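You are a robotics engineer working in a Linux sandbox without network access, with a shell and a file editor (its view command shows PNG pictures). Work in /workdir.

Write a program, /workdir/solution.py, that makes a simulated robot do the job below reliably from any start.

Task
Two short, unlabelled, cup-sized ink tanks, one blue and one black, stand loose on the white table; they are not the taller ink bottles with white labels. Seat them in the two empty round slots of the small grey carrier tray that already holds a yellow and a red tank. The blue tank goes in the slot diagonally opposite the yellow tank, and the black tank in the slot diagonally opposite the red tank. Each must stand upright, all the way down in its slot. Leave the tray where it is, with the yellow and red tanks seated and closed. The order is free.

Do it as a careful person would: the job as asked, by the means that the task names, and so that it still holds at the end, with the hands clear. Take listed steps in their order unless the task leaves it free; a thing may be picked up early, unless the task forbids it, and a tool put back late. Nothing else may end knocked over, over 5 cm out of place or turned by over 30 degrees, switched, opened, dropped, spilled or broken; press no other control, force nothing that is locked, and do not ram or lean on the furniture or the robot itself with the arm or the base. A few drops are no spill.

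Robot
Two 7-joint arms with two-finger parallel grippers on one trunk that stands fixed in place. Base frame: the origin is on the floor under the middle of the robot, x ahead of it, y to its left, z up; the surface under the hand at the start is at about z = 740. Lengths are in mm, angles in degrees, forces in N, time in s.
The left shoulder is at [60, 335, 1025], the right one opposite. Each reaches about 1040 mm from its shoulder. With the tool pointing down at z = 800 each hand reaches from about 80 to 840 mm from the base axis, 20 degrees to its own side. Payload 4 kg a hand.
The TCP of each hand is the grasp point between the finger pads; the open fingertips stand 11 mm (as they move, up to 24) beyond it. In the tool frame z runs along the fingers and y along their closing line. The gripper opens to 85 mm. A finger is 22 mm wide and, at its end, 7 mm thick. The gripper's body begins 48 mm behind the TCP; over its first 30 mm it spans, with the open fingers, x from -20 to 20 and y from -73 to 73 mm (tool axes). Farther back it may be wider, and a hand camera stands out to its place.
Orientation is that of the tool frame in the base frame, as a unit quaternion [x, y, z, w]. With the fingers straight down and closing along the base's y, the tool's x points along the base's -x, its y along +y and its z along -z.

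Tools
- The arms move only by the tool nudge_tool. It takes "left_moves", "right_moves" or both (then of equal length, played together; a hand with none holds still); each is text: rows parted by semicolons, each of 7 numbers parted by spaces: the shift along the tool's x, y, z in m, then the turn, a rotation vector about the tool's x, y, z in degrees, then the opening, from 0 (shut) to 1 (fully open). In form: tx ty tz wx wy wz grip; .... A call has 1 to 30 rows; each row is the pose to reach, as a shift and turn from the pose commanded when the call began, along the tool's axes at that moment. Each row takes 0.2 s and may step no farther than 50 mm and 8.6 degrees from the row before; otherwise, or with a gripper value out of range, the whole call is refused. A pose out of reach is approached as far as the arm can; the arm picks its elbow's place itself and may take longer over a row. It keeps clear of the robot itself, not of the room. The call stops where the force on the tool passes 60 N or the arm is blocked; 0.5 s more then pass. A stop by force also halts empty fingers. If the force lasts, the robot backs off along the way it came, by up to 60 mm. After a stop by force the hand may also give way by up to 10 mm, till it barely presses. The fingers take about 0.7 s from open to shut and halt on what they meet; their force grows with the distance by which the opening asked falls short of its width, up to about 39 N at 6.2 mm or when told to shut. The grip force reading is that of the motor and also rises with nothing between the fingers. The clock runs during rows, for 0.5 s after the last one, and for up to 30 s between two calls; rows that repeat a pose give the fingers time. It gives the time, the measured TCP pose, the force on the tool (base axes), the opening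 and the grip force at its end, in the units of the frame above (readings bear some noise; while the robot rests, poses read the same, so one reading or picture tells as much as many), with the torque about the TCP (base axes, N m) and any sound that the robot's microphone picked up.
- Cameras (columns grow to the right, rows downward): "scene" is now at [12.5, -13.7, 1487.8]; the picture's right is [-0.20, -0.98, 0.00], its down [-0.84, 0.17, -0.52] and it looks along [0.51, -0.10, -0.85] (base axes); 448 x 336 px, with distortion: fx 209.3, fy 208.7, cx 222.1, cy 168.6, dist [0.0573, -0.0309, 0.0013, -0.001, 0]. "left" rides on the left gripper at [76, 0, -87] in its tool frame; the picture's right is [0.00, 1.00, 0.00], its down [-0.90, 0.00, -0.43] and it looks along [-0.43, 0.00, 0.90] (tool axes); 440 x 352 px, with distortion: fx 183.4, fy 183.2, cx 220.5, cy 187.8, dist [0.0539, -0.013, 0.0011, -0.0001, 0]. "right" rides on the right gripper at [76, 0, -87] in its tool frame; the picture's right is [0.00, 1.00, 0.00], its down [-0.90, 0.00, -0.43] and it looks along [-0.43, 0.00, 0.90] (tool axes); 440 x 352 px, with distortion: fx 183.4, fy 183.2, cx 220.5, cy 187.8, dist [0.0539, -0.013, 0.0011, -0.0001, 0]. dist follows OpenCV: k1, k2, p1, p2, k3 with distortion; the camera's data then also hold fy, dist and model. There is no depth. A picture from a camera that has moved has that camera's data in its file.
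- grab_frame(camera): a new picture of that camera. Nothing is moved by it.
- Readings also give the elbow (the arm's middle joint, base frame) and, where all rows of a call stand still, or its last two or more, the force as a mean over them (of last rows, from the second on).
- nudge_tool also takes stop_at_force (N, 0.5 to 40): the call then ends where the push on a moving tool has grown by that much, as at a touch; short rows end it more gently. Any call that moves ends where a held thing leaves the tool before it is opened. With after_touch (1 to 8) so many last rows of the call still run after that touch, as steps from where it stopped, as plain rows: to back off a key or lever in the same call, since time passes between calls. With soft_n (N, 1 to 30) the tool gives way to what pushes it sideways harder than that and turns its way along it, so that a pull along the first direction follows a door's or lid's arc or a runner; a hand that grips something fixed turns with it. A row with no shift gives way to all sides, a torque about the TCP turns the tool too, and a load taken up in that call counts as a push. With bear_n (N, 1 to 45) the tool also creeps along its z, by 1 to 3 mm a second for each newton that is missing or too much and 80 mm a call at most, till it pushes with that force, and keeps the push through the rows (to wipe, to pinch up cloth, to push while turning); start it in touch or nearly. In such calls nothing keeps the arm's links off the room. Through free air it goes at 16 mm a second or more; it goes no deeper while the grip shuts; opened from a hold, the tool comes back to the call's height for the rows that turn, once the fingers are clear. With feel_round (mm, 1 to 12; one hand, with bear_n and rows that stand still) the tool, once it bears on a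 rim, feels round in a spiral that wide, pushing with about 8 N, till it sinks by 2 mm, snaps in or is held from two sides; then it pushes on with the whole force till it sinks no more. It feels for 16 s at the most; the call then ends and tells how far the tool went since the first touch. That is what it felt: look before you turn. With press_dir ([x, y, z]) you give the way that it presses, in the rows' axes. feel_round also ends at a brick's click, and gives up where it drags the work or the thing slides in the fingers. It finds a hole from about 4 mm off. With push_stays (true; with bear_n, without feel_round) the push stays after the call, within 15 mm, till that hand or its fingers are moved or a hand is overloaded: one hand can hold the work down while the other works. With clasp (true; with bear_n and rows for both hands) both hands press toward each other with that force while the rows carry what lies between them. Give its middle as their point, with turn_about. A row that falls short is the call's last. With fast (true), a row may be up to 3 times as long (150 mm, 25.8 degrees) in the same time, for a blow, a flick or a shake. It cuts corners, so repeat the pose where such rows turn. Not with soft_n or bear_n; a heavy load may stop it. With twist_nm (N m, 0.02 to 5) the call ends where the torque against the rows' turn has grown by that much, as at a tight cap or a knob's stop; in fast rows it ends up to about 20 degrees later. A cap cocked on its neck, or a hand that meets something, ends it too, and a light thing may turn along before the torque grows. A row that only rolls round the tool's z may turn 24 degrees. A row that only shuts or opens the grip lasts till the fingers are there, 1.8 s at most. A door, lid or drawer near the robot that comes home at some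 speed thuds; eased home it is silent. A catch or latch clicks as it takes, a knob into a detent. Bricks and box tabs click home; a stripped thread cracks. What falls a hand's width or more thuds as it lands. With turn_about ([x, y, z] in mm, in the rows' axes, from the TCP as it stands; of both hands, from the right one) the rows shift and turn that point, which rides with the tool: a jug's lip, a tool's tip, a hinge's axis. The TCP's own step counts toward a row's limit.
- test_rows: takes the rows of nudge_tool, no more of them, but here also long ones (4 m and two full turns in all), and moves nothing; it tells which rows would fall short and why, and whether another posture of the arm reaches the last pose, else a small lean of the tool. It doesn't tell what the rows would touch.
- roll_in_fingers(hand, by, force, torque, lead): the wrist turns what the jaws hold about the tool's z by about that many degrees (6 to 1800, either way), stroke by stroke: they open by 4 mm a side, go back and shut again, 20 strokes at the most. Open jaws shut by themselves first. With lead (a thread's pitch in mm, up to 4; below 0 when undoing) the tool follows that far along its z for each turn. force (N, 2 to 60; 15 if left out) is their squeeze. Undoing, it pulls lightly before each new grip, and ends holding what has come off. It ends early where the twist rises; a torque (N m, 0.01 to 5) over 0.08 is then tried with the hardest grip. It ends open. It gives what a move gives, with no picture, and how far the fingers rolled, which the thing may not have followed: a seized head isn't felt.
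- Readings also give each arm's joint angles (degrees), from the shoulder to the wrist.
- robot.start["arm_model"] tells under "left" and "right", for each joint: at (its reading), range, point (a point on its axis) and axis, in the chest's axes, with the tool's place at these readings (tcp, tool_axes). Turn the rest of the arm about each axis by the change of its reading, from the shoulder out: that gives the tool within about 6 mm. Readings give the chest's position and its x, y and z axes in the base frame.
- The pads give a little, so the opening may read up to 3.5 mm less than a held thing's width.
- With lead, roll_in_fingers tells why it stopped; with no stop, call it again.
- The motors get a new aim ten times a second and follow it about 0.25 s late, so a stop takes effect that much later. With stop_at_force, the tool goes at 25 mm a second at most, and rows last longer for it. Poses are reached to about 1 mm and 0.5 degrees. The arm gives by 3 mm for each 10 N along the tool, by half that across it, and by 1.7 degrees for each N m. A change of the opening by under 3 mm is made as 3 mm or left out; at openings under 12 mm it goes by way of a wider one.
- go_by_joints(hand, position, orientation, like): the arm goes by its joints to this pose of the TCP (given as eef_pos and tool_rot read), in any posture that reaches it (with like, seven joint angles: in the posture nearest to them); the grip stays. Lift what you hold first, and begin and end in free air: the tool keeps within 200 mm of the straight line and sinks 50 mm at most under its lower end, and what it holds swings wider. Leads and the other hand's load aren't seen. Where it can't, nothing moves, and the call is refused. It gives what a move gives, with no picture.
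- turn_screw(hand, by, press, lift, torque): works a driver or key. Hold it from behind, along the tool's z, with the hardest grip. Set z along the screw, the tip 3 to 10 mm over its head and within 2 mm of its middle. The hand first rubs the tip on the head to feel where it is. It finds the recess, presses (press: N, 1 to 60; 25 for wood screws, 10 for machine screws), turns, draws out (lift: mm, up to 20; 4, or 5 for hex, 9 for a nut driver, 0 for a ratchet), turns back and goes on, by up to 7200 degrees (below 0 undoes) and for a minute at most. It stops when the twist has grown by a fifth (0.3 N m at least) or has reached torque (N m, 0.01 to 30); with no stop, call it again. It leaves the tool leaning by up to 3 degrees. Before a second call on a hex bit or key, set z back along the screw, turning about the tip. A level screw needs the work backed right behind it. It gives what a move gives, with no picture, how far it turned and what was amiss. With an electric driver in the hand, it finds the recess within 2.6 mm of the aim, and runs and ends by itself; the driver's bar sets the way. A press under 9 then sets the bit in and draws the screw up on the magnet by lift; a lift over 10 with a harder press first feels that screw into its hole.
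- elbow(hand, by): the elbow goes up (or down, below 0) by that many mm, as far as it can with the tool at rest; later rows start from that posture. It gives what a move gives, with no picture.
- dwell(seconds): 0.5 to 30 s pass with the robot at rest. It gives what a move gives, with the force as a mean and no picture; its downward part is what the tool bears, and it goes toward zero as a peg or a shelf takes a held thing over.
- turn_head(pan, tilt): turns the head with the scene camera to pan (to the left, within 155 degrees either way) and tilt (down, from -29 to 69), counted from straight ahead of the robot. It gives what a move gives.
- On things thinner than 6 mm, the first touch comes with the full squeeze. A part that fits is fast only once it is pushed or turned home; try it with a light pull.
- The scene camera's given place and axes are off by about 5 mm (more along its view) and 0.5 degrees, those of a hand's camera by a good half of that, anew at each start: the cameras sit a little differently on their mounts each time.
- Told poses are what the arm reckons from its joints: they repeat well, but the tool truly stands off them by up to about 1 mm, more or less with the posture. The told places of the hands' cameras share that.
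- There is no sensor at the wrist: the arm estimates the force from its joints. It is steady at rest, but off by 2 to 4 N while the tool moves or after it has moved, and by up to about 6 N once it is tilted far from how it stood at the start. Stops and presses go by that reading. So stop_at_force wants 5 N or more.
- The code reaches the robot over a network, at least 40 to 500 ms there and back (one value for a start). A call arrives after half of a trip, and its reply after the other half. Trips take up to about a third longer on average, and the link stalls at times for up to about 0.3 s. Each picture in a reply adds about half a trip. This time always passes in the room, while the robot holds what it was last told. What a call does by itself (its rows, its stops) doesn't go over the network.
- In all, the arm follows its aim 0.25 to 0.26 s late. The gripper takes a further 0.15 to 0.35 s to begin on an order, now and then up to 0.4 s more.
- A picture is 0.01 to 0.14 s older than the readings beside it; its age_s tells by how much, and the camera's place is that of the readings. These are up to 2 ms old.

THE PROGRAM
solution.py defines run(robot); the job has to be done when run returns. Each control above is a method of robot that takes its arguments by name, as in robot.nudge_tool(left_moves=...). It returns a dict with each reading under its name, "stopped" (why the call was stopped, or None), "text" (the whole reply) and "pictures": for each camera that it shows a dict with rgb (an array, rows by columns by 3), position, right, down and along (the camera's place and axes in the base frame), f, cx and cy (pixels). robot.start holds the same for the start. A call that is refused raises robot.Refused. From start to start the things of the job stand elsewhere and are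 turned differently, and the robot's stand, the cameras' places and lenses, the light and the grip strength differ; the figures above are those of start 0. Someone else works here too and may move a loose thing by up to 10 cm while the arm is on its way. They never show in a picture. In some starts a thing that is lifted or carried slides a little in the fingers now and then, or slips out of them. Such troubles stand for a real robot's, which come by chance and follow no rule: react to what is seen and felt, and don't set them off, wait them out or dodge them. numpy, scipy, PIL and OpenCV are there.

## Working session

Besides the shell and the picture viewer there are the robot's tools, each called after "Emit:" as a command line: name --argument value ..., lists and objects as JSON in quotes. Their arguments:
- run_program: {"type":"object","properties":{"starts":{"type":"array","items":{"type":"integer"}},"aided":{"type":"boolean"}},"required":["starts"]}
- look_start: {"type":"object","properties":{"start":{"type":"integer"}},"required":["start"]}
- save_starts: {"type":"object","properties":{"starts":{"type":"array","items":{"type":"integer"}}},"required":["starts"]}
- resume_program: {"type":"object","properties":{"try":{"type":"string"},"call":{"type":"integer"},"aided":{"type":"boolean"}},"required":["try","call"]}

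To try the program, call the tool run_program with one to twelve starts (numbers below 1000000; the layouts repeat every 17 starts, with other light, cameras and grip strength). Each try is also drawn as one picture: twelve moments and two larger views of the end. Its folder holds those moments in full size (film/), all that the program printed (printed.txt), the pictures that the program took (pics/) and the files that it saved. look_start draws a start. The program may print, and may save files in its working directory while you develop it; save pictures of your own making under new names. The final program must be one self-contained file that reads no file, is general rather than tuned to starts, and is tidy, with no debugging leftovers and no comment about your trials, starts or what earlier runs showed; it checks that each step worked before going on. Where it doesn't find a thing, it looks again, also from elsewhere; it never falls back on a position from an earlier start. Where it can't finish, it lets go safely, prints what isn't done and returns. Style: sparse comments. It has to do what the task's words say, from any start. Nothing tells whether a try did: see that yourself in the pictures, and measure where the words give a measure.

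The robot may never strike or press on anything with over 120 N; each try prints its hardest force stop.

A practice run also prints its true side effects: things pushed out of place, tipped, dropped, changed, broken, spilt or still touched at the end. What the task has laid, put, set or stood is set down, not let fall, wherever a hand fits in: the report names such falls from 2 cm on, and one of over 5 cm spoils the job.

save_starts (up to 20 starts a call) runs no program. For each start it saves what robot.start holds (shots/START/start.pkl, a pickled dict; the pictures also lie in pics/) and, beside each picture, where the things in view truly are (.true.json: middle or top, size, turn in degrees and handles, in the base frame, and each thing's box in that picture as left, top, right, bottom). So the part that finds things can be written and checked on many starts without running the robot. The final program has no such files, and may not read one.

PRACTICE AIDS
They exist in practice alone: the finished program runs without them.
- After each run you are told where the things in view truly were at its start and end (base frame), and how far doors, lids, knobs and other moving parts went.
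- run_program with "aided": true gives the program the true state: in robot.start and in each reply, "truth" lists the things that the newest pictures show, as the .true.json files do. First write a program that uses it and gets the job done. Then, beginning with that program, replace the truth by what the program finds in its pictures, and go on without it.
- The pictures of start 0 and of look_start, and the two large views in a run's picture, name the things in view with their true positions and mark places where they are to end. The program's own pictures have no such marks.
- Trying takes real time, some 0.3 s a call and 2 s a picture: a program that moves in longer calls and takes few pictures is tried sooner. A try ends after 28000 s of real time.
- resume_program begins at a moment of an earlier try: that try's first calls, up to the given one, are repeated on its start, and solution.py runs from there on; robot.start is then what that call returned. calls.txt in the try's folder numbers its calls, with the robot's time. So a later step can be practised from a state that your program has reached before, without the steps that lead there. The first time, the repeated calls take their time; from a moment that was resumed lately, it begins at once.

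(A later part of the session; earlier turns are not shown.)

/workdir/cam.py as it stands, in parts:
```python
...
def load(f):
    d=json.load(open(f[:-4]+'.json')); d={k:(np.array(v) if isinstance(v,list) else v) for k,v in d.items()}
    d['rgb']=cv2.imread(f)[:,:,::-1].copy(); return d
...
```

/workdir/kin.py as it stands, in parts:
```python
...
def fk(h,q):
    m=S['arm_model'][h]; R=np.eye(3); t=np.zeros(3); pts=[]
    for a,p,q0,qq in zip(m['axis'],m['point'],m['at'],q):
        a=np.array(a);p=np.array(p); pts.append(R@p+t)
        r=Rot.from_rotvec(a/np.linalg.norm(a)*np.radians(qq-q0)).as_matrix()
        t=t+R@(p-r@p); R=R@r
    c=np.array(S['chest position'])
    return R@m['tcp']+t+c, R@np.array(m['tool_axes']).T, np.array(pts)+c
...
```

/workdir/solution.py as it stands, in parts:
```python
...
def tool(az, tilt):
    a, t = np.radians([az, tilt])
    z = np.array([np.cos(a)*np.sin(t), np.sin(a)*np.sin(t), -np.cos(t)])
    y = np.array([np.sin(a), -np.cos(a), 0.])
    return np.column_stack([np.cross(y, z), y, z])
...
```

View /workdir/m1.png

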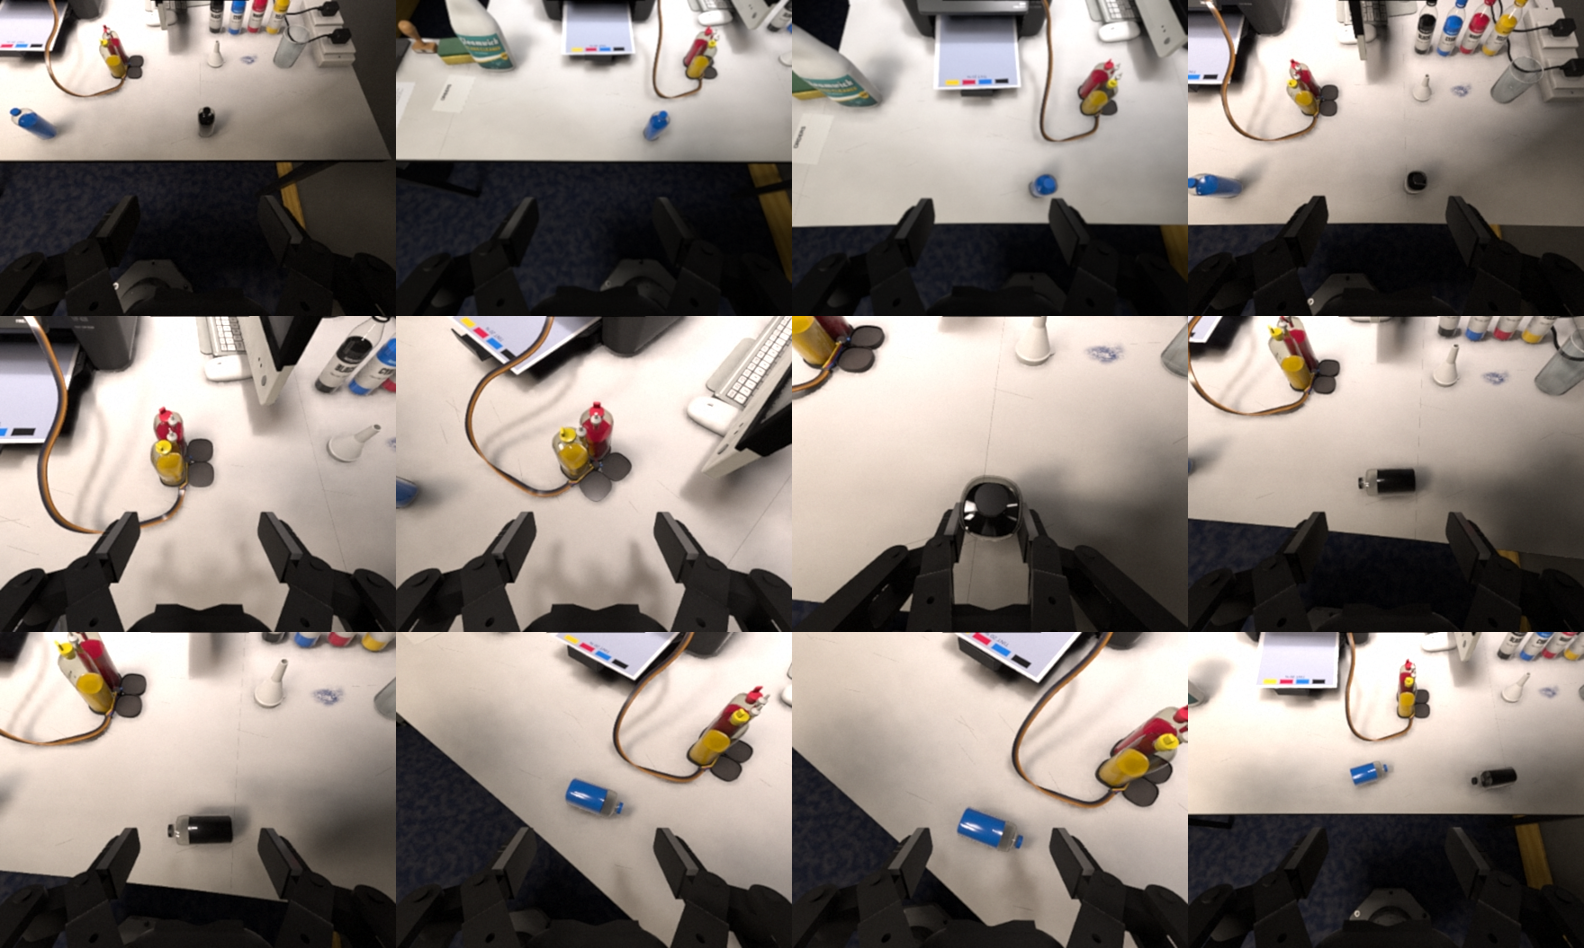

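```bash
cd /workdir
mkdir -p parts; cat > parts/a_geom.py <<'E'
"""Seat the loose blue and black ink tanks in the carrier tray. Units: mm, degrees, N."""
from dataclasses import dataclass, replace
from itertools import product

import cv2
import numpy as np
from scipy import ndimage
from scipy.optimize import least_squares
from scipy.spatial.transform import Rotation, Slerp

TABLE = 740.0
UP = np.array([0.0, 0.0, 1.0])
SIDE = {"left": 1.0, "right": -1.0}

# A tank is a rounded square in section; heights count from its foot.
TANK_RADIUS, TANK_HEIGHT, LYING_AXIS = 22.0, 83.0, 20.0
INK_HALF, INK_HEIGHT, INK_POWER = 19.0, 50.0, 2.6
SLOT_PITCH, SLOT_HALF, SLOT_POWER = 44.8, 22.3, 2.9
SLOT_FLOOR, SLOT_RIM = 3.0, 6.0


def heading(az):
    return np.array([np.cos(np.radians(az)), np.sin(np.radians(az)), 0.0])


def bearing(v):
    return float(np.degrees(np.arctan2(v[1], v[0])))


def wrap(angle, period=360.0):
    return (angle + period / 2) % period - period / 2


def spin(axis, angle):
    return Rotation.from_rotvec(np.asarray(axis) * angle, degrees=True).as_matrix()


def apart(a, b):
    return float(np.linalg.norm((a - b)[:2]))


def ramp(x, zero, one):
    return np.clip((x - zero) / (one - zero), 0, 1)


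def tool_axes(az, tilt):
    """Fingers leaning from the vertical toward az, closing level, camera on top."""
    z = heading(az) * np.sin(np.radians(tilt)) - UP * np.cos(np.radians(tilt))
    y = heading(az - 90)
    return np.column_stack([np.cross(y, z), y, z])


@dataclass
class Pose:
    p: np.ndarray
    axes: np.ndarray

    def __add__(self, shift):
        return Pose(self.p + shift, self.axes)

    def __sub__(self, shift):
        return Pose(self.p - shift, self.axes)

    def to_base(self, points):
        return self.p + points @ self.axes.T

    def to_local(self, points):
        return (points - self.p) @ self.axes

    @property
    def az(self):
        return wrap(bearing(self.axes[:, 1]) + 90)

    def turn_to(self, other):
        return Rotation.from_matrix(self.axes.T @ other.axes).as_rotvec(degrees=True)


@dataclass
class Tank:
    """p is the middle of the foot if it stands; if it lies, yaw points from the ink to the cap
    and p is the middle of the ink."""
    p: np.ndarray
    yaw: float = 0.0
    lying: bool = False

    def spine(self):
        if self.lying:
            return self.p - 26 * heading(self.yaw), heading(self.yaw)
        return self.p, UP


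@dataclass
class Tray:
    """yaw points from the yellow tank to the red one; side tells where they are."""
    p: np.ndarray
    yaw: float
    side: float

    def slot(self, colour):
        along, across = {"yellow": (-1, 1), "red": (1, 1), "blue": (1, -1), "black": (-1, -1)}[colour]
        return self.p + SLOT_PITCH / 2 * (along * heading(self.yaw)
                                          + across * self.side * heading(self.yaw + 90))


def finger_length(width):
    return 11 + 57 * (np.cos(np.arcsin(0.652 - (85 - width) / 114)) - 0.758)


def hand_balls(width):
    """The hand as balls (x, y, z, radius) in the tool frame."""
    tip, half = finger_length(width), width / 2
    balls = [(0, 0, -110, 40), (0, 0, -155, 46), (0, 0, -210, 48), (76, 0, -100, 32)]
    for s in (-1, 1):
        balls += [(x, s * (half + 3.5), tip - z, 4) for x in (-7.5, 0, 7.5) for z in (3.5, 13)]
        balls += [(x, s * (half + 6), tip - 26, 8) for x in (-4, 4)]
        balls += [(x, s * (half + 16), tip - 50, 14) for x in (-3, 3)]
        balls += [(0, s * (34 + half / 2.2), -66, 20), (0, s * 18, -70, 24)]
    return np.array(balls, float)


def tank_balls(tank):
    foot, axis = tank.spine()
    across = heading(tank.yaw + 90)
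    balls = [(*(foot + axis * h), r) for h, r in ((22, 21), (38, 21), (54, 21), (74, 10))]
    balls += [(*(foot + axis * 7 + spin(axis, a) @ across * 15), 7) for a in range(0, 360, 45)]
    return np.array(balls)


E
cat > parts/b_vision.py <<'E'
# ---------------------------------------------------------------- seeing

def sample(image, uv, outside=0.0):
    flat = uv.reshape(-1, 2).astype(np.float32)
    rows = np.pad(flat, ((0, -len(flat) % 1024), (0, 0))).reshape(-1, 1024, 2)
    out = cv2.remap(image, rows, None, cv2.INTER_LINEAR, borderValue=outside)
    return out.ravel()[:len(flat)].reshape(uv.shape[:-1])


class View:
    """One picture, its camera, and maps of what its pixels look like."""

    def __init__(self, picture, tool, robot_balls, mount):
        self.pic, self.tool, self.mount = picture, tool, mount
        self.told = Pose(np.array(picture["position"], float),
                         np.column_stack([picture[k] for k in ("right", "down", "along")]))
        rgb = picture["rgb"].astype(np.float32) + 1
        self.clear = self.unhidden(robot_balls)
        light = rgb.min(2)
        lit = (self.clear > 0) & (rgb.max(2) < 250)
        lit &= light >= np.percentile(light[lit], 60)
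        white = np.median(rgb[lit], 0)
        rgb *= white.mean() / white
        r, g, b = rgb.transpose(2, 0, 1)
        low, high = rgb.min(2), rgb.max(2)
        level = cv2.morphologyEx(cv2.blur(low, (5, 5)), cv2.MORPH_CLOSE, np.ones((51, 51), np.uint8))
        level = np.maximum(cv2.blur(level, (15, 15)), 0.3 * white.mean())
        tint = (high - low) / (high + 15)
        blue = ramp((b - r) / (b + r + 20), 0.12, 0.28)
        self.maps = {
            "blue": blue * ramp(b / white.mean(), 0.2, 0.3),
            "black": ramp(high / level, 0.45, 0.27) * (1 - blue),
            "yellow": ramp((g - b) / (g + b + 20), 0.2, 0.4) * ramp(g / r, 0.62, 0.75),
            "red": ramp((r - g) / (r + g + 20), 0.25, 0.4),
            "grey": ramp(high / level, 0.8, 0.6) * ramp(high / level, 0.12, 0.22) * ramp(tint, 0.3, 0.18),
            "table": ((low > 0.62 * level) & (tint < 0.22) & (low > 0.25 * white.mean())),
            "shade": np.log(r + 25),
        }
        self.maps = {k: v.astype(np.float32) for k, v in self.maps.items()}

    def unhidden(self, balls):
        mask = np.ones(self.pic["rgb"].shape[:2], np.float32)
        mask[:2] = mask[-2:] = mask[:, :2] = mask[:, -2:] = 0
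        shell = np.array([d for d in product((-1, 0, 1), repeat=3) if any(d)], float)
        shell /= np.linalg.norm(shell, axis=1, keepdims=True)
        for ball in balls:
            uv = self.project(ball[:3] + shell * (1.1 * ball[3] + 3))
            uv = uv[uv[:, 0] > -1e3]
            if len(uv) > 2:
                cv2.fillConvexPoly(mask, cv2.convexHull(uv.round().astype(np.int32)), 0)
        return mask

    def camera(self, mount=None):
        mount = self.mount if mount is None else mount
        return Pose(self.told.to_base(mount[:3]), self.told.axes @ spin(mount[3:], 1))

    def project(self, points, mount=None):
        local = self.camera(mount).to_local(points)
        depth = np.maximum(local[..., 2], 1e-3)
        x, y = local[..., 0] / depth, local[..., 1] / depth
        k1, k2, p1, p2, k3 = self.pic["dist"]
        r2 = np.minimum(x * x + y * y, 4.0)
        gain = 1 + r2 * (k1 + r2 * (k2 + r2 * k3))
        u = self.pic["f"] * (x * gain + 2 * p1 * x * y + p2 * (r2 + 2 * x * x)) + self.pic["cx"]
        v = self.pic["fy"] * (y * gain + 2 * p2 * x * y + p1 * (r2 + 2 * y * y)) + self.pic["cy"]
        return np.where((r2 < 4.0)[..., None], np.stack([u, v], -1), -1e4)


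class Patch:
    """A grid over part of the table on which the views are laid over each other."""

    def __init__(self, views, low, high, step):
        self.views, self.step = views, step
        self.xy = np.stack(np.meshgrid(*(np.arange(a, b, step) for a, b in zip(low[:2], high[:2])),
                                       indexing="ij"), -1)
        span = np.arange(-round(72 / step), round(72 / step) + 1) * step
        self.offsets = np.stack(np.meshgrid(span, span, indexing="ij"), -1)

    def plane(self, key, height):
        points = np.dstack([self.xy, np.full(self.xy.shape[:2], TABLE + height)])
        total, weight = 0, 0
        for view in self.views:
            uv = view.project(points)
            seen = sample(view.clear, uv)
            total, weight = total + seen * sample(view.maps[key], uv), weight + seen
        return total / np.maximum(weight, min(2, len(self.views)))

    def mean(self, plane, region):
        return cv2.filter2D(plane, -1, region.astype(np.float32) / region.sum(),
                            borderType=cv2.BORDER_CONSTANT)

    def ring(self, inner, outer, centre=(0, 0)):
        r = np.linalg.norm(self.offsets - centre[:2], axis=-1)
        return (r >= inner) & (r <= outer)

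    def box(self, yaw, start, end, half):
        along, across = self.offsets @ heading(yaw)[:2], self.offsets @ heading(yaw + 90)[:2]
        return (along >= start) & (along <= end) & (abs(across) <= half)

    def best(self, score, height=0.0):
        cell = np.unravel_index(score.argmax(), score.shape)
        return float(score[cell]), np.append(self.xy[cell], TABLE + height)

    def find_tray(self):
        yellow, red, grey = self.plane("yellow", 32), self.plane("red", 42), self.plane("grey", 4)
        tops = [self.plane(c, INK_HEIGHT) for c in ("blue", "black")]
        found = []
        for yaw, side in product(range(-180, 180, 10), (1, -1)):
            tray = Tray(np.zeros(3), yaw, side)
            disc = {c: self.ring(0, 17, tray.slot(c)) for c in ("yellow", "red", "blue", "black")}
            tanks = np.sqrt(np.maximum(self.mean(yellow, disc["yellow"]) * self.mean(red, disc["red"]), 0))
            slots = sum(np.maximum(self.mean(grey, disc[c]), self.mean(top, disc[c]))
                        for c, top in zip(("blue", "black"), tops)) / 2
            score, p = self.best(tanks * (0.3 + 0.7 * slots))
            found.append((score, replace(tray, p=p)))
        return max(found, key=lambda f: f[0])

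    def find_tank(self, colour, tray):
        """Best match, standing or lying; bottles fail by their label and their height."""
        ink, cap, above = (self.plane(colour, h) for h in (INK_HEIGHT - 3, 79, 125))
        standing = (0.7 * self.mean(ink, self.ring(0, 17)) + 0.3 * self.mean(cap, self.ring(0, 7))
                    - self.mean(ink, self.ring(25, 36)) - 0.4 * self.mean(above, self.ring(0, 8)))
        score, p = self.best(standing)
        found = [(score, Tank(p))]
        flat = self.plane(colour, LYING_AXIS)
        off_tray = np.linalg.norm(self.xy - tray.p[:2], axis=-1) > 50
        alone = 1 - self.mean(cap, self.ring(0, 7))
        for yaw in range(-180, 180, 6):
            around = self.box(yaw, -40, 68, 33) & ~self.box(yaw, -30, 60, 24)
            lying = (0.75 * self.mean(flat, self.box(yaw, -24, 23, 18))
                     + 0.25 * self.mean(flat, self.box(yaw, 50, 57, 8))
                     - 0.3 * self.mean(flat, self.box(yaw, 29, 44, 18)) - self.mean(flat, around))
            score, p = self.best(off_tray * (lying - 0.2 * (1 - alone)), LYING_AXIS)
            found.append((score, Tank(p, yaw, True)))
        return max(found, key=lambda f: f[0])


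def rounded_square(half, power, yaw, count):
    """Points of the outline and their outward normals."""
    a = np.linspace(0, 2 * np.pi, count, endpoint=False)
    d = np.stack([np.cos(a), np.sin(a), 0 * a], -1)
    points = half * d / (abs(d) ** power).sum(1, keepdims=True) ** (1 / power)
    normals = np.sign(d) * abs(d) ** (power - 1)
    turn = spin(UP, yaw).T
    return points @ turn, normals / np.linalg.norm(normals, axis=1, keepdims=True) @ turn


def fit_edges(outlines, start, spread, reaches=(4, 3, 2, 1.5)):
    """Fit parameters so that outlines lie on edges that are dark inside and light outside.

    outlines(x) lists (view, pixels, pixels a little outward, which count). Returns the parameters
    and, for each outline, the share of its counted points that found their edge."""
    x, spread = np.array(start, float), np.array(spread, float)
    for reach in reaches:
        marks, steps = [], np.arange(-reach, reach + 0.01, 0.25)
        for view, uv, outward, counted in outlines(x):
            normal = (outward - uv) / (np.linalg.norm(outward - uv, axis=1, keepdims=True) + 1e-9)
            line = uv[:, None] + steps[:, None] * normal[:, None]
            rise = (sample(view.maps["shade"], line + 0.8 * normal[:, None])
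                    - sample(view.maps["shade"], line - 0.8 * normal[:, None]))
            peak = (rise * (1 - 0.3 * (steps / reach) ** 2)).argmax(1)
            top = rise[np.arange(len(uv)), peak]
            weight = np.maximum(rise - 0.6 * top[:, None], 0) * (abs(steps - steps[peak, None]) <= 1.3)
            shift = (weight * steps).sum(1) / (weight.sum(1) + 1e-9)
            trust = counted * ramp(top, 0.08, 0.3) * (abs(steps[peak]) < reach)
            marks.append((uv + shift[:, None] * normal, normal, trust, counted))

        def misses(x):
            return [((o[1] - m[0]) * m[1]).sum(1) for o, m in zip(outlines(x), marks)]

        def residuals(z):
            edge = np.concatenate([np.arcsinh(d / 0.25) * m[2] for d, m in zip(misses(start + z * spread), marks)])
            return np.concatenate([0.5 * edge, z])

        x = start + spread * least_squares(residuals, (x - start) / spread, diff_step=1e-3, max_nfev=15).x
    return x, [((abs(d) < 0.8) * (m[2] > 0.3)).sum() / max(m[3].sum(), 8) for d, m in zip(misses(x), marks)]


def outline(view, points, normals, counted=True, mount=None):
    uv = view.project(points, mount)
    return view, uv, view.project(points + normals, mount), counted & (sample(view.clear, uv) > 0.9)


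def fit_tank(views, tank, rise_spread=0.01):
    """Place and yaw of a standing tank from the outline of its ink's surface, and how well it fits."""
    def outlines(x):
        points, normals = rounded_square(INK_HALF, INK_POWER, x[3], 64)
        points = points + x[:3] + UP * INK_HEIGHT
        cap = x[:3] + UP * 79
        result = []
        for view in views:
            eye = view.camera().p
            behind_cap = eye + (points - eye) * ((cap[2] - eye[2]) / (points[0, 2] - eye[2]))
            result.append(outline(view, points, normals, np.linalg.norm(behind_cap - cap, axis=1) > 11.5))
        return result

    fits = [fit_edges(outlines, np.append(tank.p, tank.yaw + turn), (4, 4, rise_spread, 40))
            for turn in (0, 30, 60)]
    x, shares = max(fits, key=lambda f: np.mean(f[1]))
    return Tank(x[:3], wrap(x[3], 90)), float(np.mean(shares))


def tray_outline(view, tray, standing, mount=None):
    """The outer wall of the two slots where it shows against the table."""
    eye, points, normals, counted = view.camera(mount).p, [], [], []
    for colour, other in (("blue", "black"), ("black", "blue")):
        p, n = rounded_square(SLOT_HALF, SLOT_POWER, tray.yaw, 64)
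        p = p + tray.slot(colour)
        p[:, 2] += SLOT_RIM * ramp(((p - eye) * n).sum(1), -1, 1)
        local = (p - tray.p) @ spin(UP, tray.yaw)
        free = (tray.side * local[:, 1] < -12) & ((abs(local[:, 0]) > 5) | (abs(local[:, 1]) > 38))
        for foot in standing:
            for height in (0, 12, 24, 36, 48, 60, 72):
                crossing = eye + (p - eye) * ((foot[2] + height - eye[2]) / (p[:, 2:] - eye[2]))
                free &= np.linalg.norm((crossing - foot)[:, :2], axis=1) > (24 if height else 20)
        points.append(p), normals.append(n), counted.append(free)
    return outline(view, np.vstack(points), np.vstack(normals), np.concatenate(counted), mount)


E
cat > ev.py <<'E'
import pickle,glob,time,sys
exec(open('parts/a_geom.py').read()+open('parts/b_vision.py').read())
np.set_printoptions(precision=2,suppress=True,linewidth=160)
def mk(o,mount=None):
    h=o['cam'];l=o['last'];tool=Pose(np.array(l[h+'_eef_pos']),Rotation.from_quat(l[h+'_tool_rot']).as_matrix())
    b=hand_balls(l[h+'_grip_width']); b[:,:3]=tool.to_base(b[:,:3]); b=np.delete(b,3,0)
    v=View(o['pictures'][h],tool,b,np.zeros(6) if mount is None else mount); v.tag=o['tag']; v.T=o['T']; v.h=h; return v
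def runs(): 
    for f in sorted(glob.glob('runs/007_*/log.pkl')): yield f.split('start')[1].split('/')[0],[mk(o) for o in pickle.load(open(f,'rb'))]
N={'blue':'sealed cyan ink tank','black':'sealed black ink tank'}
def true_tray(T): return Tray(np.append(np.round((np.array(T['black tank seat']['top'][:2])+22.5)/50)*50,TABLE),0,1)
E
cat > e1.py <<'E'
exec(open('ev.py').read())
for s,V in runs():
    for tag in ('sv','lysv'):
        vs=[v for v in V if v.tag==tag]; t=time.time()
        P=Patch(vs,(380,-560),(1050,660),3.); sc,tray=P.find_tray(); T=vs[-1].T
        print(s,tag,'tray %.2f'%sc,tray.p-true_tray(T).p,tray.yaw,tray.side,end=' | ')
        for c in N:
            sc,k=P.find_tank(c,tray); tr=T[N[c]]; f,a=k.spine()
            P2=Patch(vs,(380,-560),(1050,660),3.); pl=P2.plane
            P2.plane=lambda key,h:pl(key,h)*(np.linalg.norm(P2.xy-np.array(tr['centre'][:2]),axis=-1)>70).astype(np.float32)
            s2,k2=P2.find_tank(c,tray)
            print(c,'%.2f'%sc,k.lying,tr['tilt'],(f+41.5*a-tr['centre'])[:2].round(),'2nd %.2f'%s2,int(k2.lying),(k2.p-tray.p)[:2],end=' | ')
        print('%.1fs'%(time.time()-t))
v=V[3];w=V[12]
cv2.imwrite('m1.png',255*np.vstack([np.hstack([x.pic['rgb'][:,:,::-1]/255*(.6+.4*x.clear[...,None]),np.dstack([x.maps['blue'],x.maps['yellow'],x.maps['red']]),np.dstack([x.maps['black'],x.maps['grey']*.7,x.maps['table']])]) for x in (v,V[1],w)]))
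E
python e1.py
```

```text
18 sv tray 0.59 [ 6. -3.  0.] 0 1 | blue 0.78 False 0 [2. 1.] 2nd 0.44 0 [ 168. -330.] | black 0.53 True 0 [369. 516.] 2nd 0.53 1 [225. 447.] | 14.1s
18 lysv tray 0.60 [ 6. -3.  0.] 0 1 | blue 0.77 False 0 [ 2. -3.] 2nd 0.44 0 [ 168. -330.] | black 0.52 True 91 [424. 555.] 2nd 0.52 1 [216. 447.] | 14.0s
19 sv tray 0.61 [ 3. -2.  0.] 0 1 | blue 0.83 False 0 [0. 3.] 2nd 0.42 0 [ 195. -333.] | black 0.62 False 0 [479. 822.] 2nd 0.62 0 [195. 645.] | 15.3s
19 lysv tray 0.61 [ 3. -2.  0.] 0 1 | blue 0.84 False 0 [1. 2.] 2nd 0.42 0 [ 177. -330.] | black 0.56 False 0 [504. 764.] 2nd 0.56 0 [222. 645.] | 16.2s
21 sv tray 0.60 [-1.  1.  0.] 0 1 | blue 0.61 False 0 [2. 1.] 2nd 0.43 0 [ 171. -330.] | black 0.61 False 0 [413. 582.] 2nd 0.61 0 [237. 642.] | 13.3s
21 lysv tray 0.58 [-1. -2.  0.] 0 1 | blue 0.58 False 0 [ 2. -2.] 2nd 0.52 0 [ 174. -330.] | black 0.65 False 0 [416. 582.] 2nd 0.65 0 [240. 645.] | 15.0s
23 sv tray 0.58 [ 7. -4.  0.] 0 1 | blue 0.80 False 0 [4. 2.] 2nd 0.50 0 [ 174. -327.] | black 0.73 False 0 [1. 0.] 2nd 0.57 0 [171. 429.] | 15.1s
23 lysv tray 0.57 [ 7. -4.  0.] 0 1 | blue 0.80 False 0 [3. 2.] 2nd 0.45 0 [ 174. -327.] | black 0.74 False 0 [1. 0.] 2nd 0.57 0 [171. 429.] | 15.1s
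25 sv tray 0.60 [ 2. -3.  0.] 0 1 | blue 0.79 False 0 [-1. -5.] 2nd 0.45 0 [ 171. -330.] | black 0.84 False 0 [-2.  1.] 2nd 0.50 0 [282. -63.] | 14.8s
25 lysv tray 0.59 [ 2. -3.  0.] 0 1 | blue 0.65 False 0 [-2.  1.] 2nd 0.44 0 [ 171. -330.] | black 0.84 False 0 [-1. -1.] 2nd 0.53 0 [282. 483.] | 13.6s
26 sv tray 0.51 [7. 1. 0.] 0 1 | blue 0.78 False 0 [2. 1.] 2nd 0.54 0 [ 171. -330.] | black 0.60 False 0 [272. 379.] 2nd 0.60 0 [171. 429.] | 13.2s
26 lysv tray 0.53 [7. 1. 0.] 0 1 | blue 0.60 True 91 [6. 4.] 2nd 0.55 0 [ 171. -330.] | black 0.61 False 0 [275. 595.] 2nd 0.61 0 [174. 645.] | 11.7s
28 sv tray 0.61 [ 4. -3.  0.] 0 1 | blue 0.83 False 0 [0. 0.] 2nd 0.64 0 [ 180. -330.] | black 0.80 False 0 [ 2. -4.] 2nd 0.55 0 [ 180. -153.] | 11.4s
28 lysv tray 0.61 [ 4. -3.  0.] 0 1 | blue 0.64 False 91 [ 389. -444.] 2nd 0.64 0 [ 177. -330.] | black 0.63 True 91 [3. 1.] 2nd 0.54 0 [ 180. -153.] | 12.4s
31 sv tray 0.57 [ 4. -5.  0.] 0 1 | blue 0.76 False 0 [ 1. -2.] 2nd 0.57 0 [ 180. -324.] | black 0.82 False 0 [7. 0.] 2nd 0.54 0 [180. 648.] | 13.2s
31 lysv tray 0.56 [ 4. -2.  0.] 0 1 | blue 0.79 False 0 [ 0. -1.] 2nd 0.59 0 [ 180. -324.] | black 0.76 False 0 [ 6. -2.] 2nd 0.57 0 [177. 645.] | 12.0s[ WARN:0@235.351] global loadsave.cpp:1063 imwrite_ Unsupported depth image for selected encoder is fallbacked to CV_8U.
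```

View /workdir/m1.png

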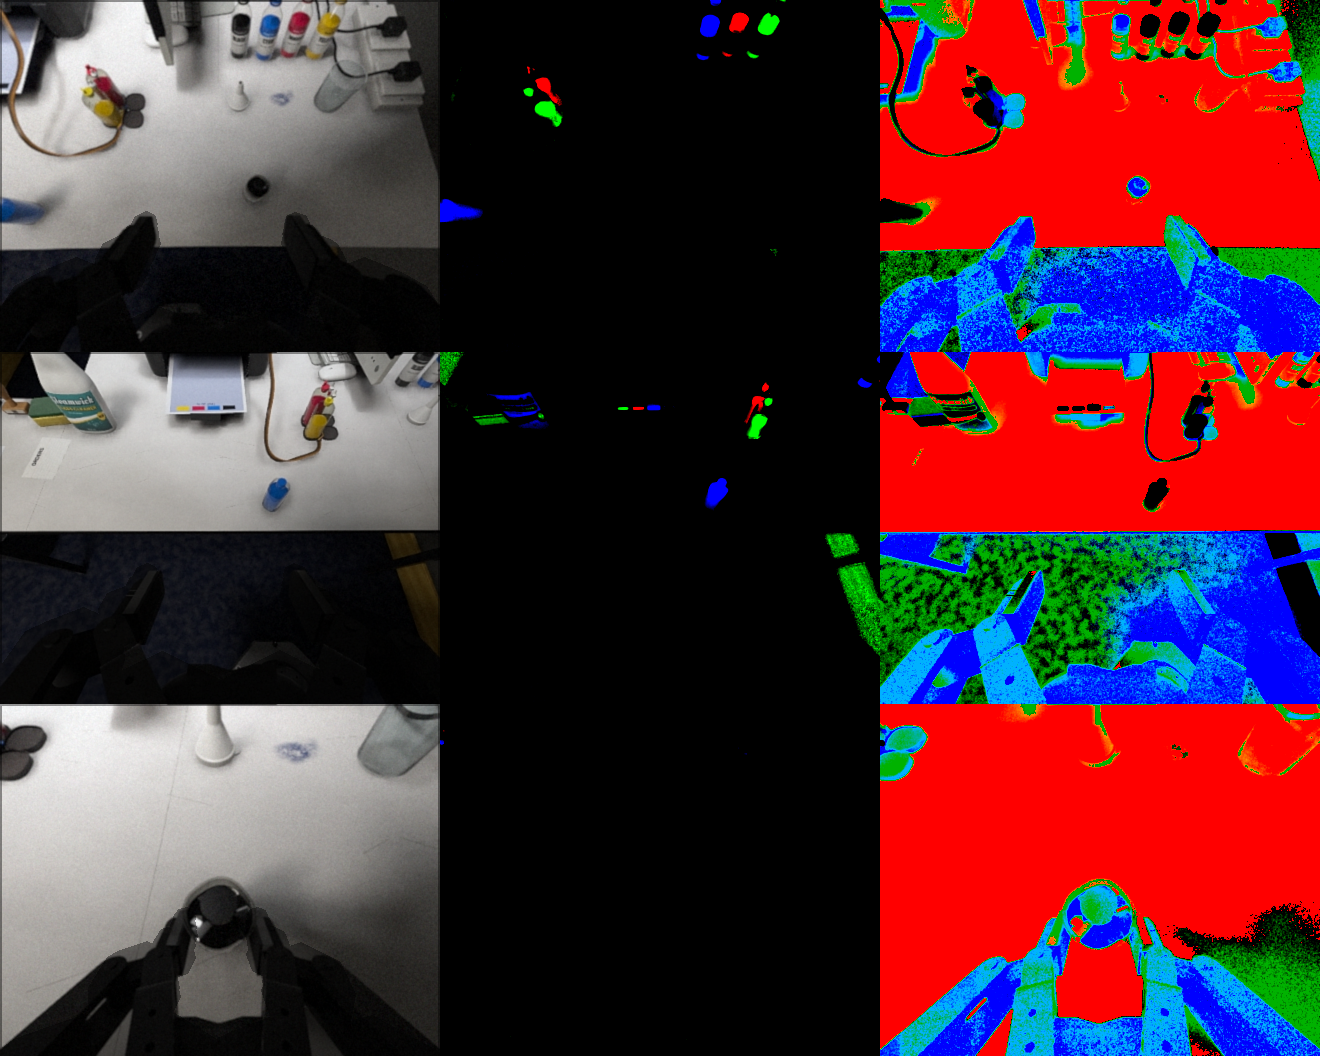

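```bash
cd /workdir && ls -la . parts runs | head -80 && cat parts/a_geom.py
```

```text
.:
total 2892
drwxr-xr-x  7 agent agent    4096 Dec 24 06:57 .
drwxr-xr-x 22 root  root     4096 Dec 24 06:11 ..
-rw-r--r--  1 agent agent    2341 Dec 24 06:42 base_exp.py
-rw-r--r--  1 agent agent    1282 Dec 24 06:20 cam.py
-rw-r--r--  1 agent agent    1052 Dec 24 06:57 e1.py
-rw-r--r--  1 agent agent     836 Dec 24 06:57 ev.py
-rw-r--r--  1 agent agent    1617 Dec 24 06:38 kin.py
-rw-r--r--  1 agent agent     799 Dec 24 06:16 lay.py
-rw-r--r--  1 agent agent 1022724 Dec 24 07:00 m1.png
-rw-r--r--  1 agent agent 1866087 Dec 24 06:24 m2.png
-rw-r--r--  1 agent agent     678 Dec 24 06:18 mont.py
drwxr-xr-x  2 agent agent    4096 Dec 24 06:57 parts
drwxr-xr-x  2 agent agent    4096 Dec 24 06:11 pics
drwxr-xr-x 26 agent agent    4096 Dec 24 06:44 runs
drwxr-xr-x 19 agent agent    4096 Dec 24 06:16 shots
-rw-r--r--  1 agent agent    4655 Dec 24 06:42 solution.py
drwxr-xr-x  3 agent agent    4096 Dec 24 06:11 start0

parts:
total 24
drwxr-xr-x 2 agent agent  4096 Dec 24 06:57 .
drwxr-xr-x 7 agent agent  4096 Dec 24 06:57 ..
-rw-r--r-- 1 agent agent  3819 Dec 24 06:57 a_geom.py
-rw-r--r-- 1 agent agent 11493 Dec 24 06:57 b_vision.py

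runs:
total 104
drwxr-xr-x 26 agent agent 4096 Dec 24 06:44 .
drwxr-xr-x  7 agent agent 4096 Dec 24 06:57 ..
drwxr-xr-x  4 agent agent 4096 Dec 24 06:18 002_start0
drwxr-xr-x  4 agent agent 4096 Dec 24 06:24 003_start0
drwxr-xr-x  4 agent agent 4096 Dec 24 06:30 004_start0
drwxr-xr-x  4 agent agent 4096 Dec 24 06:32 005_start1
drwxr-xr-x  4 agent agent 4096 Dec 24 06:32 005_start10
drwxr-xr-x  4 agent agent 4096 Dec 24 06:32 005_start11
drwxr-xr-x  4 agent agent 4096 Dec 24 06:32 005_start13
drwxr-xr-x  4 agent agent 4096 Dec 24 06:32 005_start14
drwxr-xr-x  4 agent agent 4096 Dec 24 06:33 005_start15
drwxr-xr-x  4 agent agent 4096 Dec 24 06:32 005_start2
drwxr-xr-x  4 agent agent 4096 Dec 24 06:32 005_start3
drwxr-xr-x  4 agent agent 4096 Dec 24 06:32 005_start7
drwxr-xr-x  4 agent agent 4096 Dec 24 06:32 005_start8
drwxr-xr-x  4 agent agent 4096 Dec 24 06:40 006_start13
drwxr-xr-x  4 agent agent 4096 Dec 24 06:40 006_start16
drwxr-xr-x  4 agent agent 4096 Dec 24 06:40 006_start5
drwxr-xr-x  4 agent agent 4096 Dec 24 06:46 007_start18
drwxr-xr-x  4 agent agent 4096 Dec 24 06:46 007_start19
drwxr-xr-x  4 agent agent 4096 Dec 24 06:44 007_start21
drwxr-xr-x  4 agent agent 4096 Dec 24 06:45 007_start23
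drwxr-xr-x  4 agent agent 4096 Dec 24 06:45 007_start25
drwxr-xr-x  4 agent agent 4096 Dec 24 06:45 007_start26
drwxr-xr-x  4 agent agent 4096 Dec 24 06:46 007_start28
drwxr-xr-x  4 agent agent 4096 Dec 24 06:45 007_start31
"""Seat the loose blue and black ink tanks in the carrier tray. Units: mm, degrees, N."""
from dataclasses import dataclass, replace
from itertools import product

import cv2
import numpy as np
from scipy import ndimage
from scipy.optimize import least_squares
from scipy.spatial.transform import Rotation, Slerp

TABLE = 740.0
UP = np.array([0.0, 0.0, 1.0])
SIDE = {"left": 1.0, "right": -1.0}

# A tank is a rounded square in section; heights count from its foot.
TANK_RADIUS, TANK_HEIGHT, LYING_AXIS = 22.0, 83.0, 20.0
INK_HALF, INK_HEIGHT, INK_POWER = 19.0, 50.0, 2.6
SLOT_PITCH, SLOT_HALF, SLOT_POWER = 44.8, 22.3, 2.9
SLOT_FLOOR, SLOT_RIM = 3.0, 6.0


def heading(az):
    return np.array([np.cos(np.radians(az)), np.sin(np.radians(az)), 0.0])


def bearing(v):
    return float(np.degrees(np.arctan2(v[1], v[0])))


def wrap(angle, period=360.0):
    return (angle + period / 2) % period - period / 2


def spin(axis, angle):
    return Rotation.from_rotvec(np.asarray(axis) * angle, degrees=True).as_matrix()


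def apart(a, b):
    return float(np.linalg.norm((a - b)[:2]))


def ramp(x, zero, one):
    return np.clip((x - zero) / (one - zero), 0, 1)


def tool_axes(az, tilt):
    """Fingers leaning from the vertical toward az, closing level, camera on top."""
    z = heading(az) * np.sin(np.radians(tilt)) - UP * np.cos(np.radians(tilt))
    y = heading(az - 90)
    return np.column_stack([np.cross(y, z), y, z])


@dataclass
class Pose:
    p: np.ndarray
    axes: np.ndarray

    def __add__(self, shift):
        return Pose(self.p + shift, self.axes)

    def __sub__(self, shift):
        return Pose(self.p - shift, self.axes)

    def to_base(self, points):
        return self.p + points @ self.axes.T

    def to_local(self, points):
        return (points - self.p) @ self.axes

    @property
    def az(self):
        return wrap(bearing(self.axes[:, 1]) + 90)

    def turn_to(self, other):
        return Rotation.from_matrix(self.axes.T @ other.axes).as_rotvec(degrees=True)


@dataclass
class Tank:
    """p is the middle of the foot if it stands; if it lies, yaw points from the ink to the cap
    and p is the middle of the ink."""
    p: np.ndarray
    yaw: float = 0.0
    lying: bool = False

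    def spine(self):
        if self.lying:
            return self.p - 26 * heading(self.yaw), heading(self.yaw)
        return self.p, UP


@dataclass
class Tray:
    """yaw points from the yellow tank to the red one; side tells where they are."""
    p: np.ndarray
    yaw: float
    side: float

    def slot(self, colour):
        along, across = {"yellow": (-1, 1), "red": (1, 1), "blue": (1, -1), "black": (-1, -1)}[colour]
        return self.p + SLOT_PITCH / 2 * (along * heading(self.yaw)
                                          + across * self.side * heading(self.yaw + 90))


def finger_length(width):
    return 11 + 57 * (np.cos(np.arcsin(0.652 - (85 - width) / 114)) - 0.758)


def hand_balls(width):
    """The hand as balls (x, y, z, radius) in the tool frame."""
    tip, half = finger_length(width), width / 2
    balls = [(0, 0, -110, 40), (0, 0, -155, 46), (0, 0, -210, 48), (76, 0, -100, 32)]
    for s in (-1, 1):
        balls += [(x, s * (half + 3.5), tip - z, 4) for x in (-7.5, 0, 7.5) for z in (3.5, 13)]
        balls += [(x, s * (half + 6), tip - 26, 8) for x in (-4, 4)]
        balls += [(x, s * (half + 16), tip - 50, 14) for x in (-3, 3)]
        balls += [(0, s * (34 + half / 2.2), -66, 20), (0, s * 18, -70, 24)]
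    return np.array(balls, float)


def tank_balls(tank):
    foot, axis = tank.spine()
    across = heading(tank.yaw + 90)
    balls = [(*(foot + axis * h), r) for h, r in ((22, 21), (38, 21), (54, 21), (74, 10))]
    balls += [(*(foot + axis * 7 + spin(axis, a) @ across * 15), 7) for a in range(0, 360, 45)]
    return np.array(balls)
```

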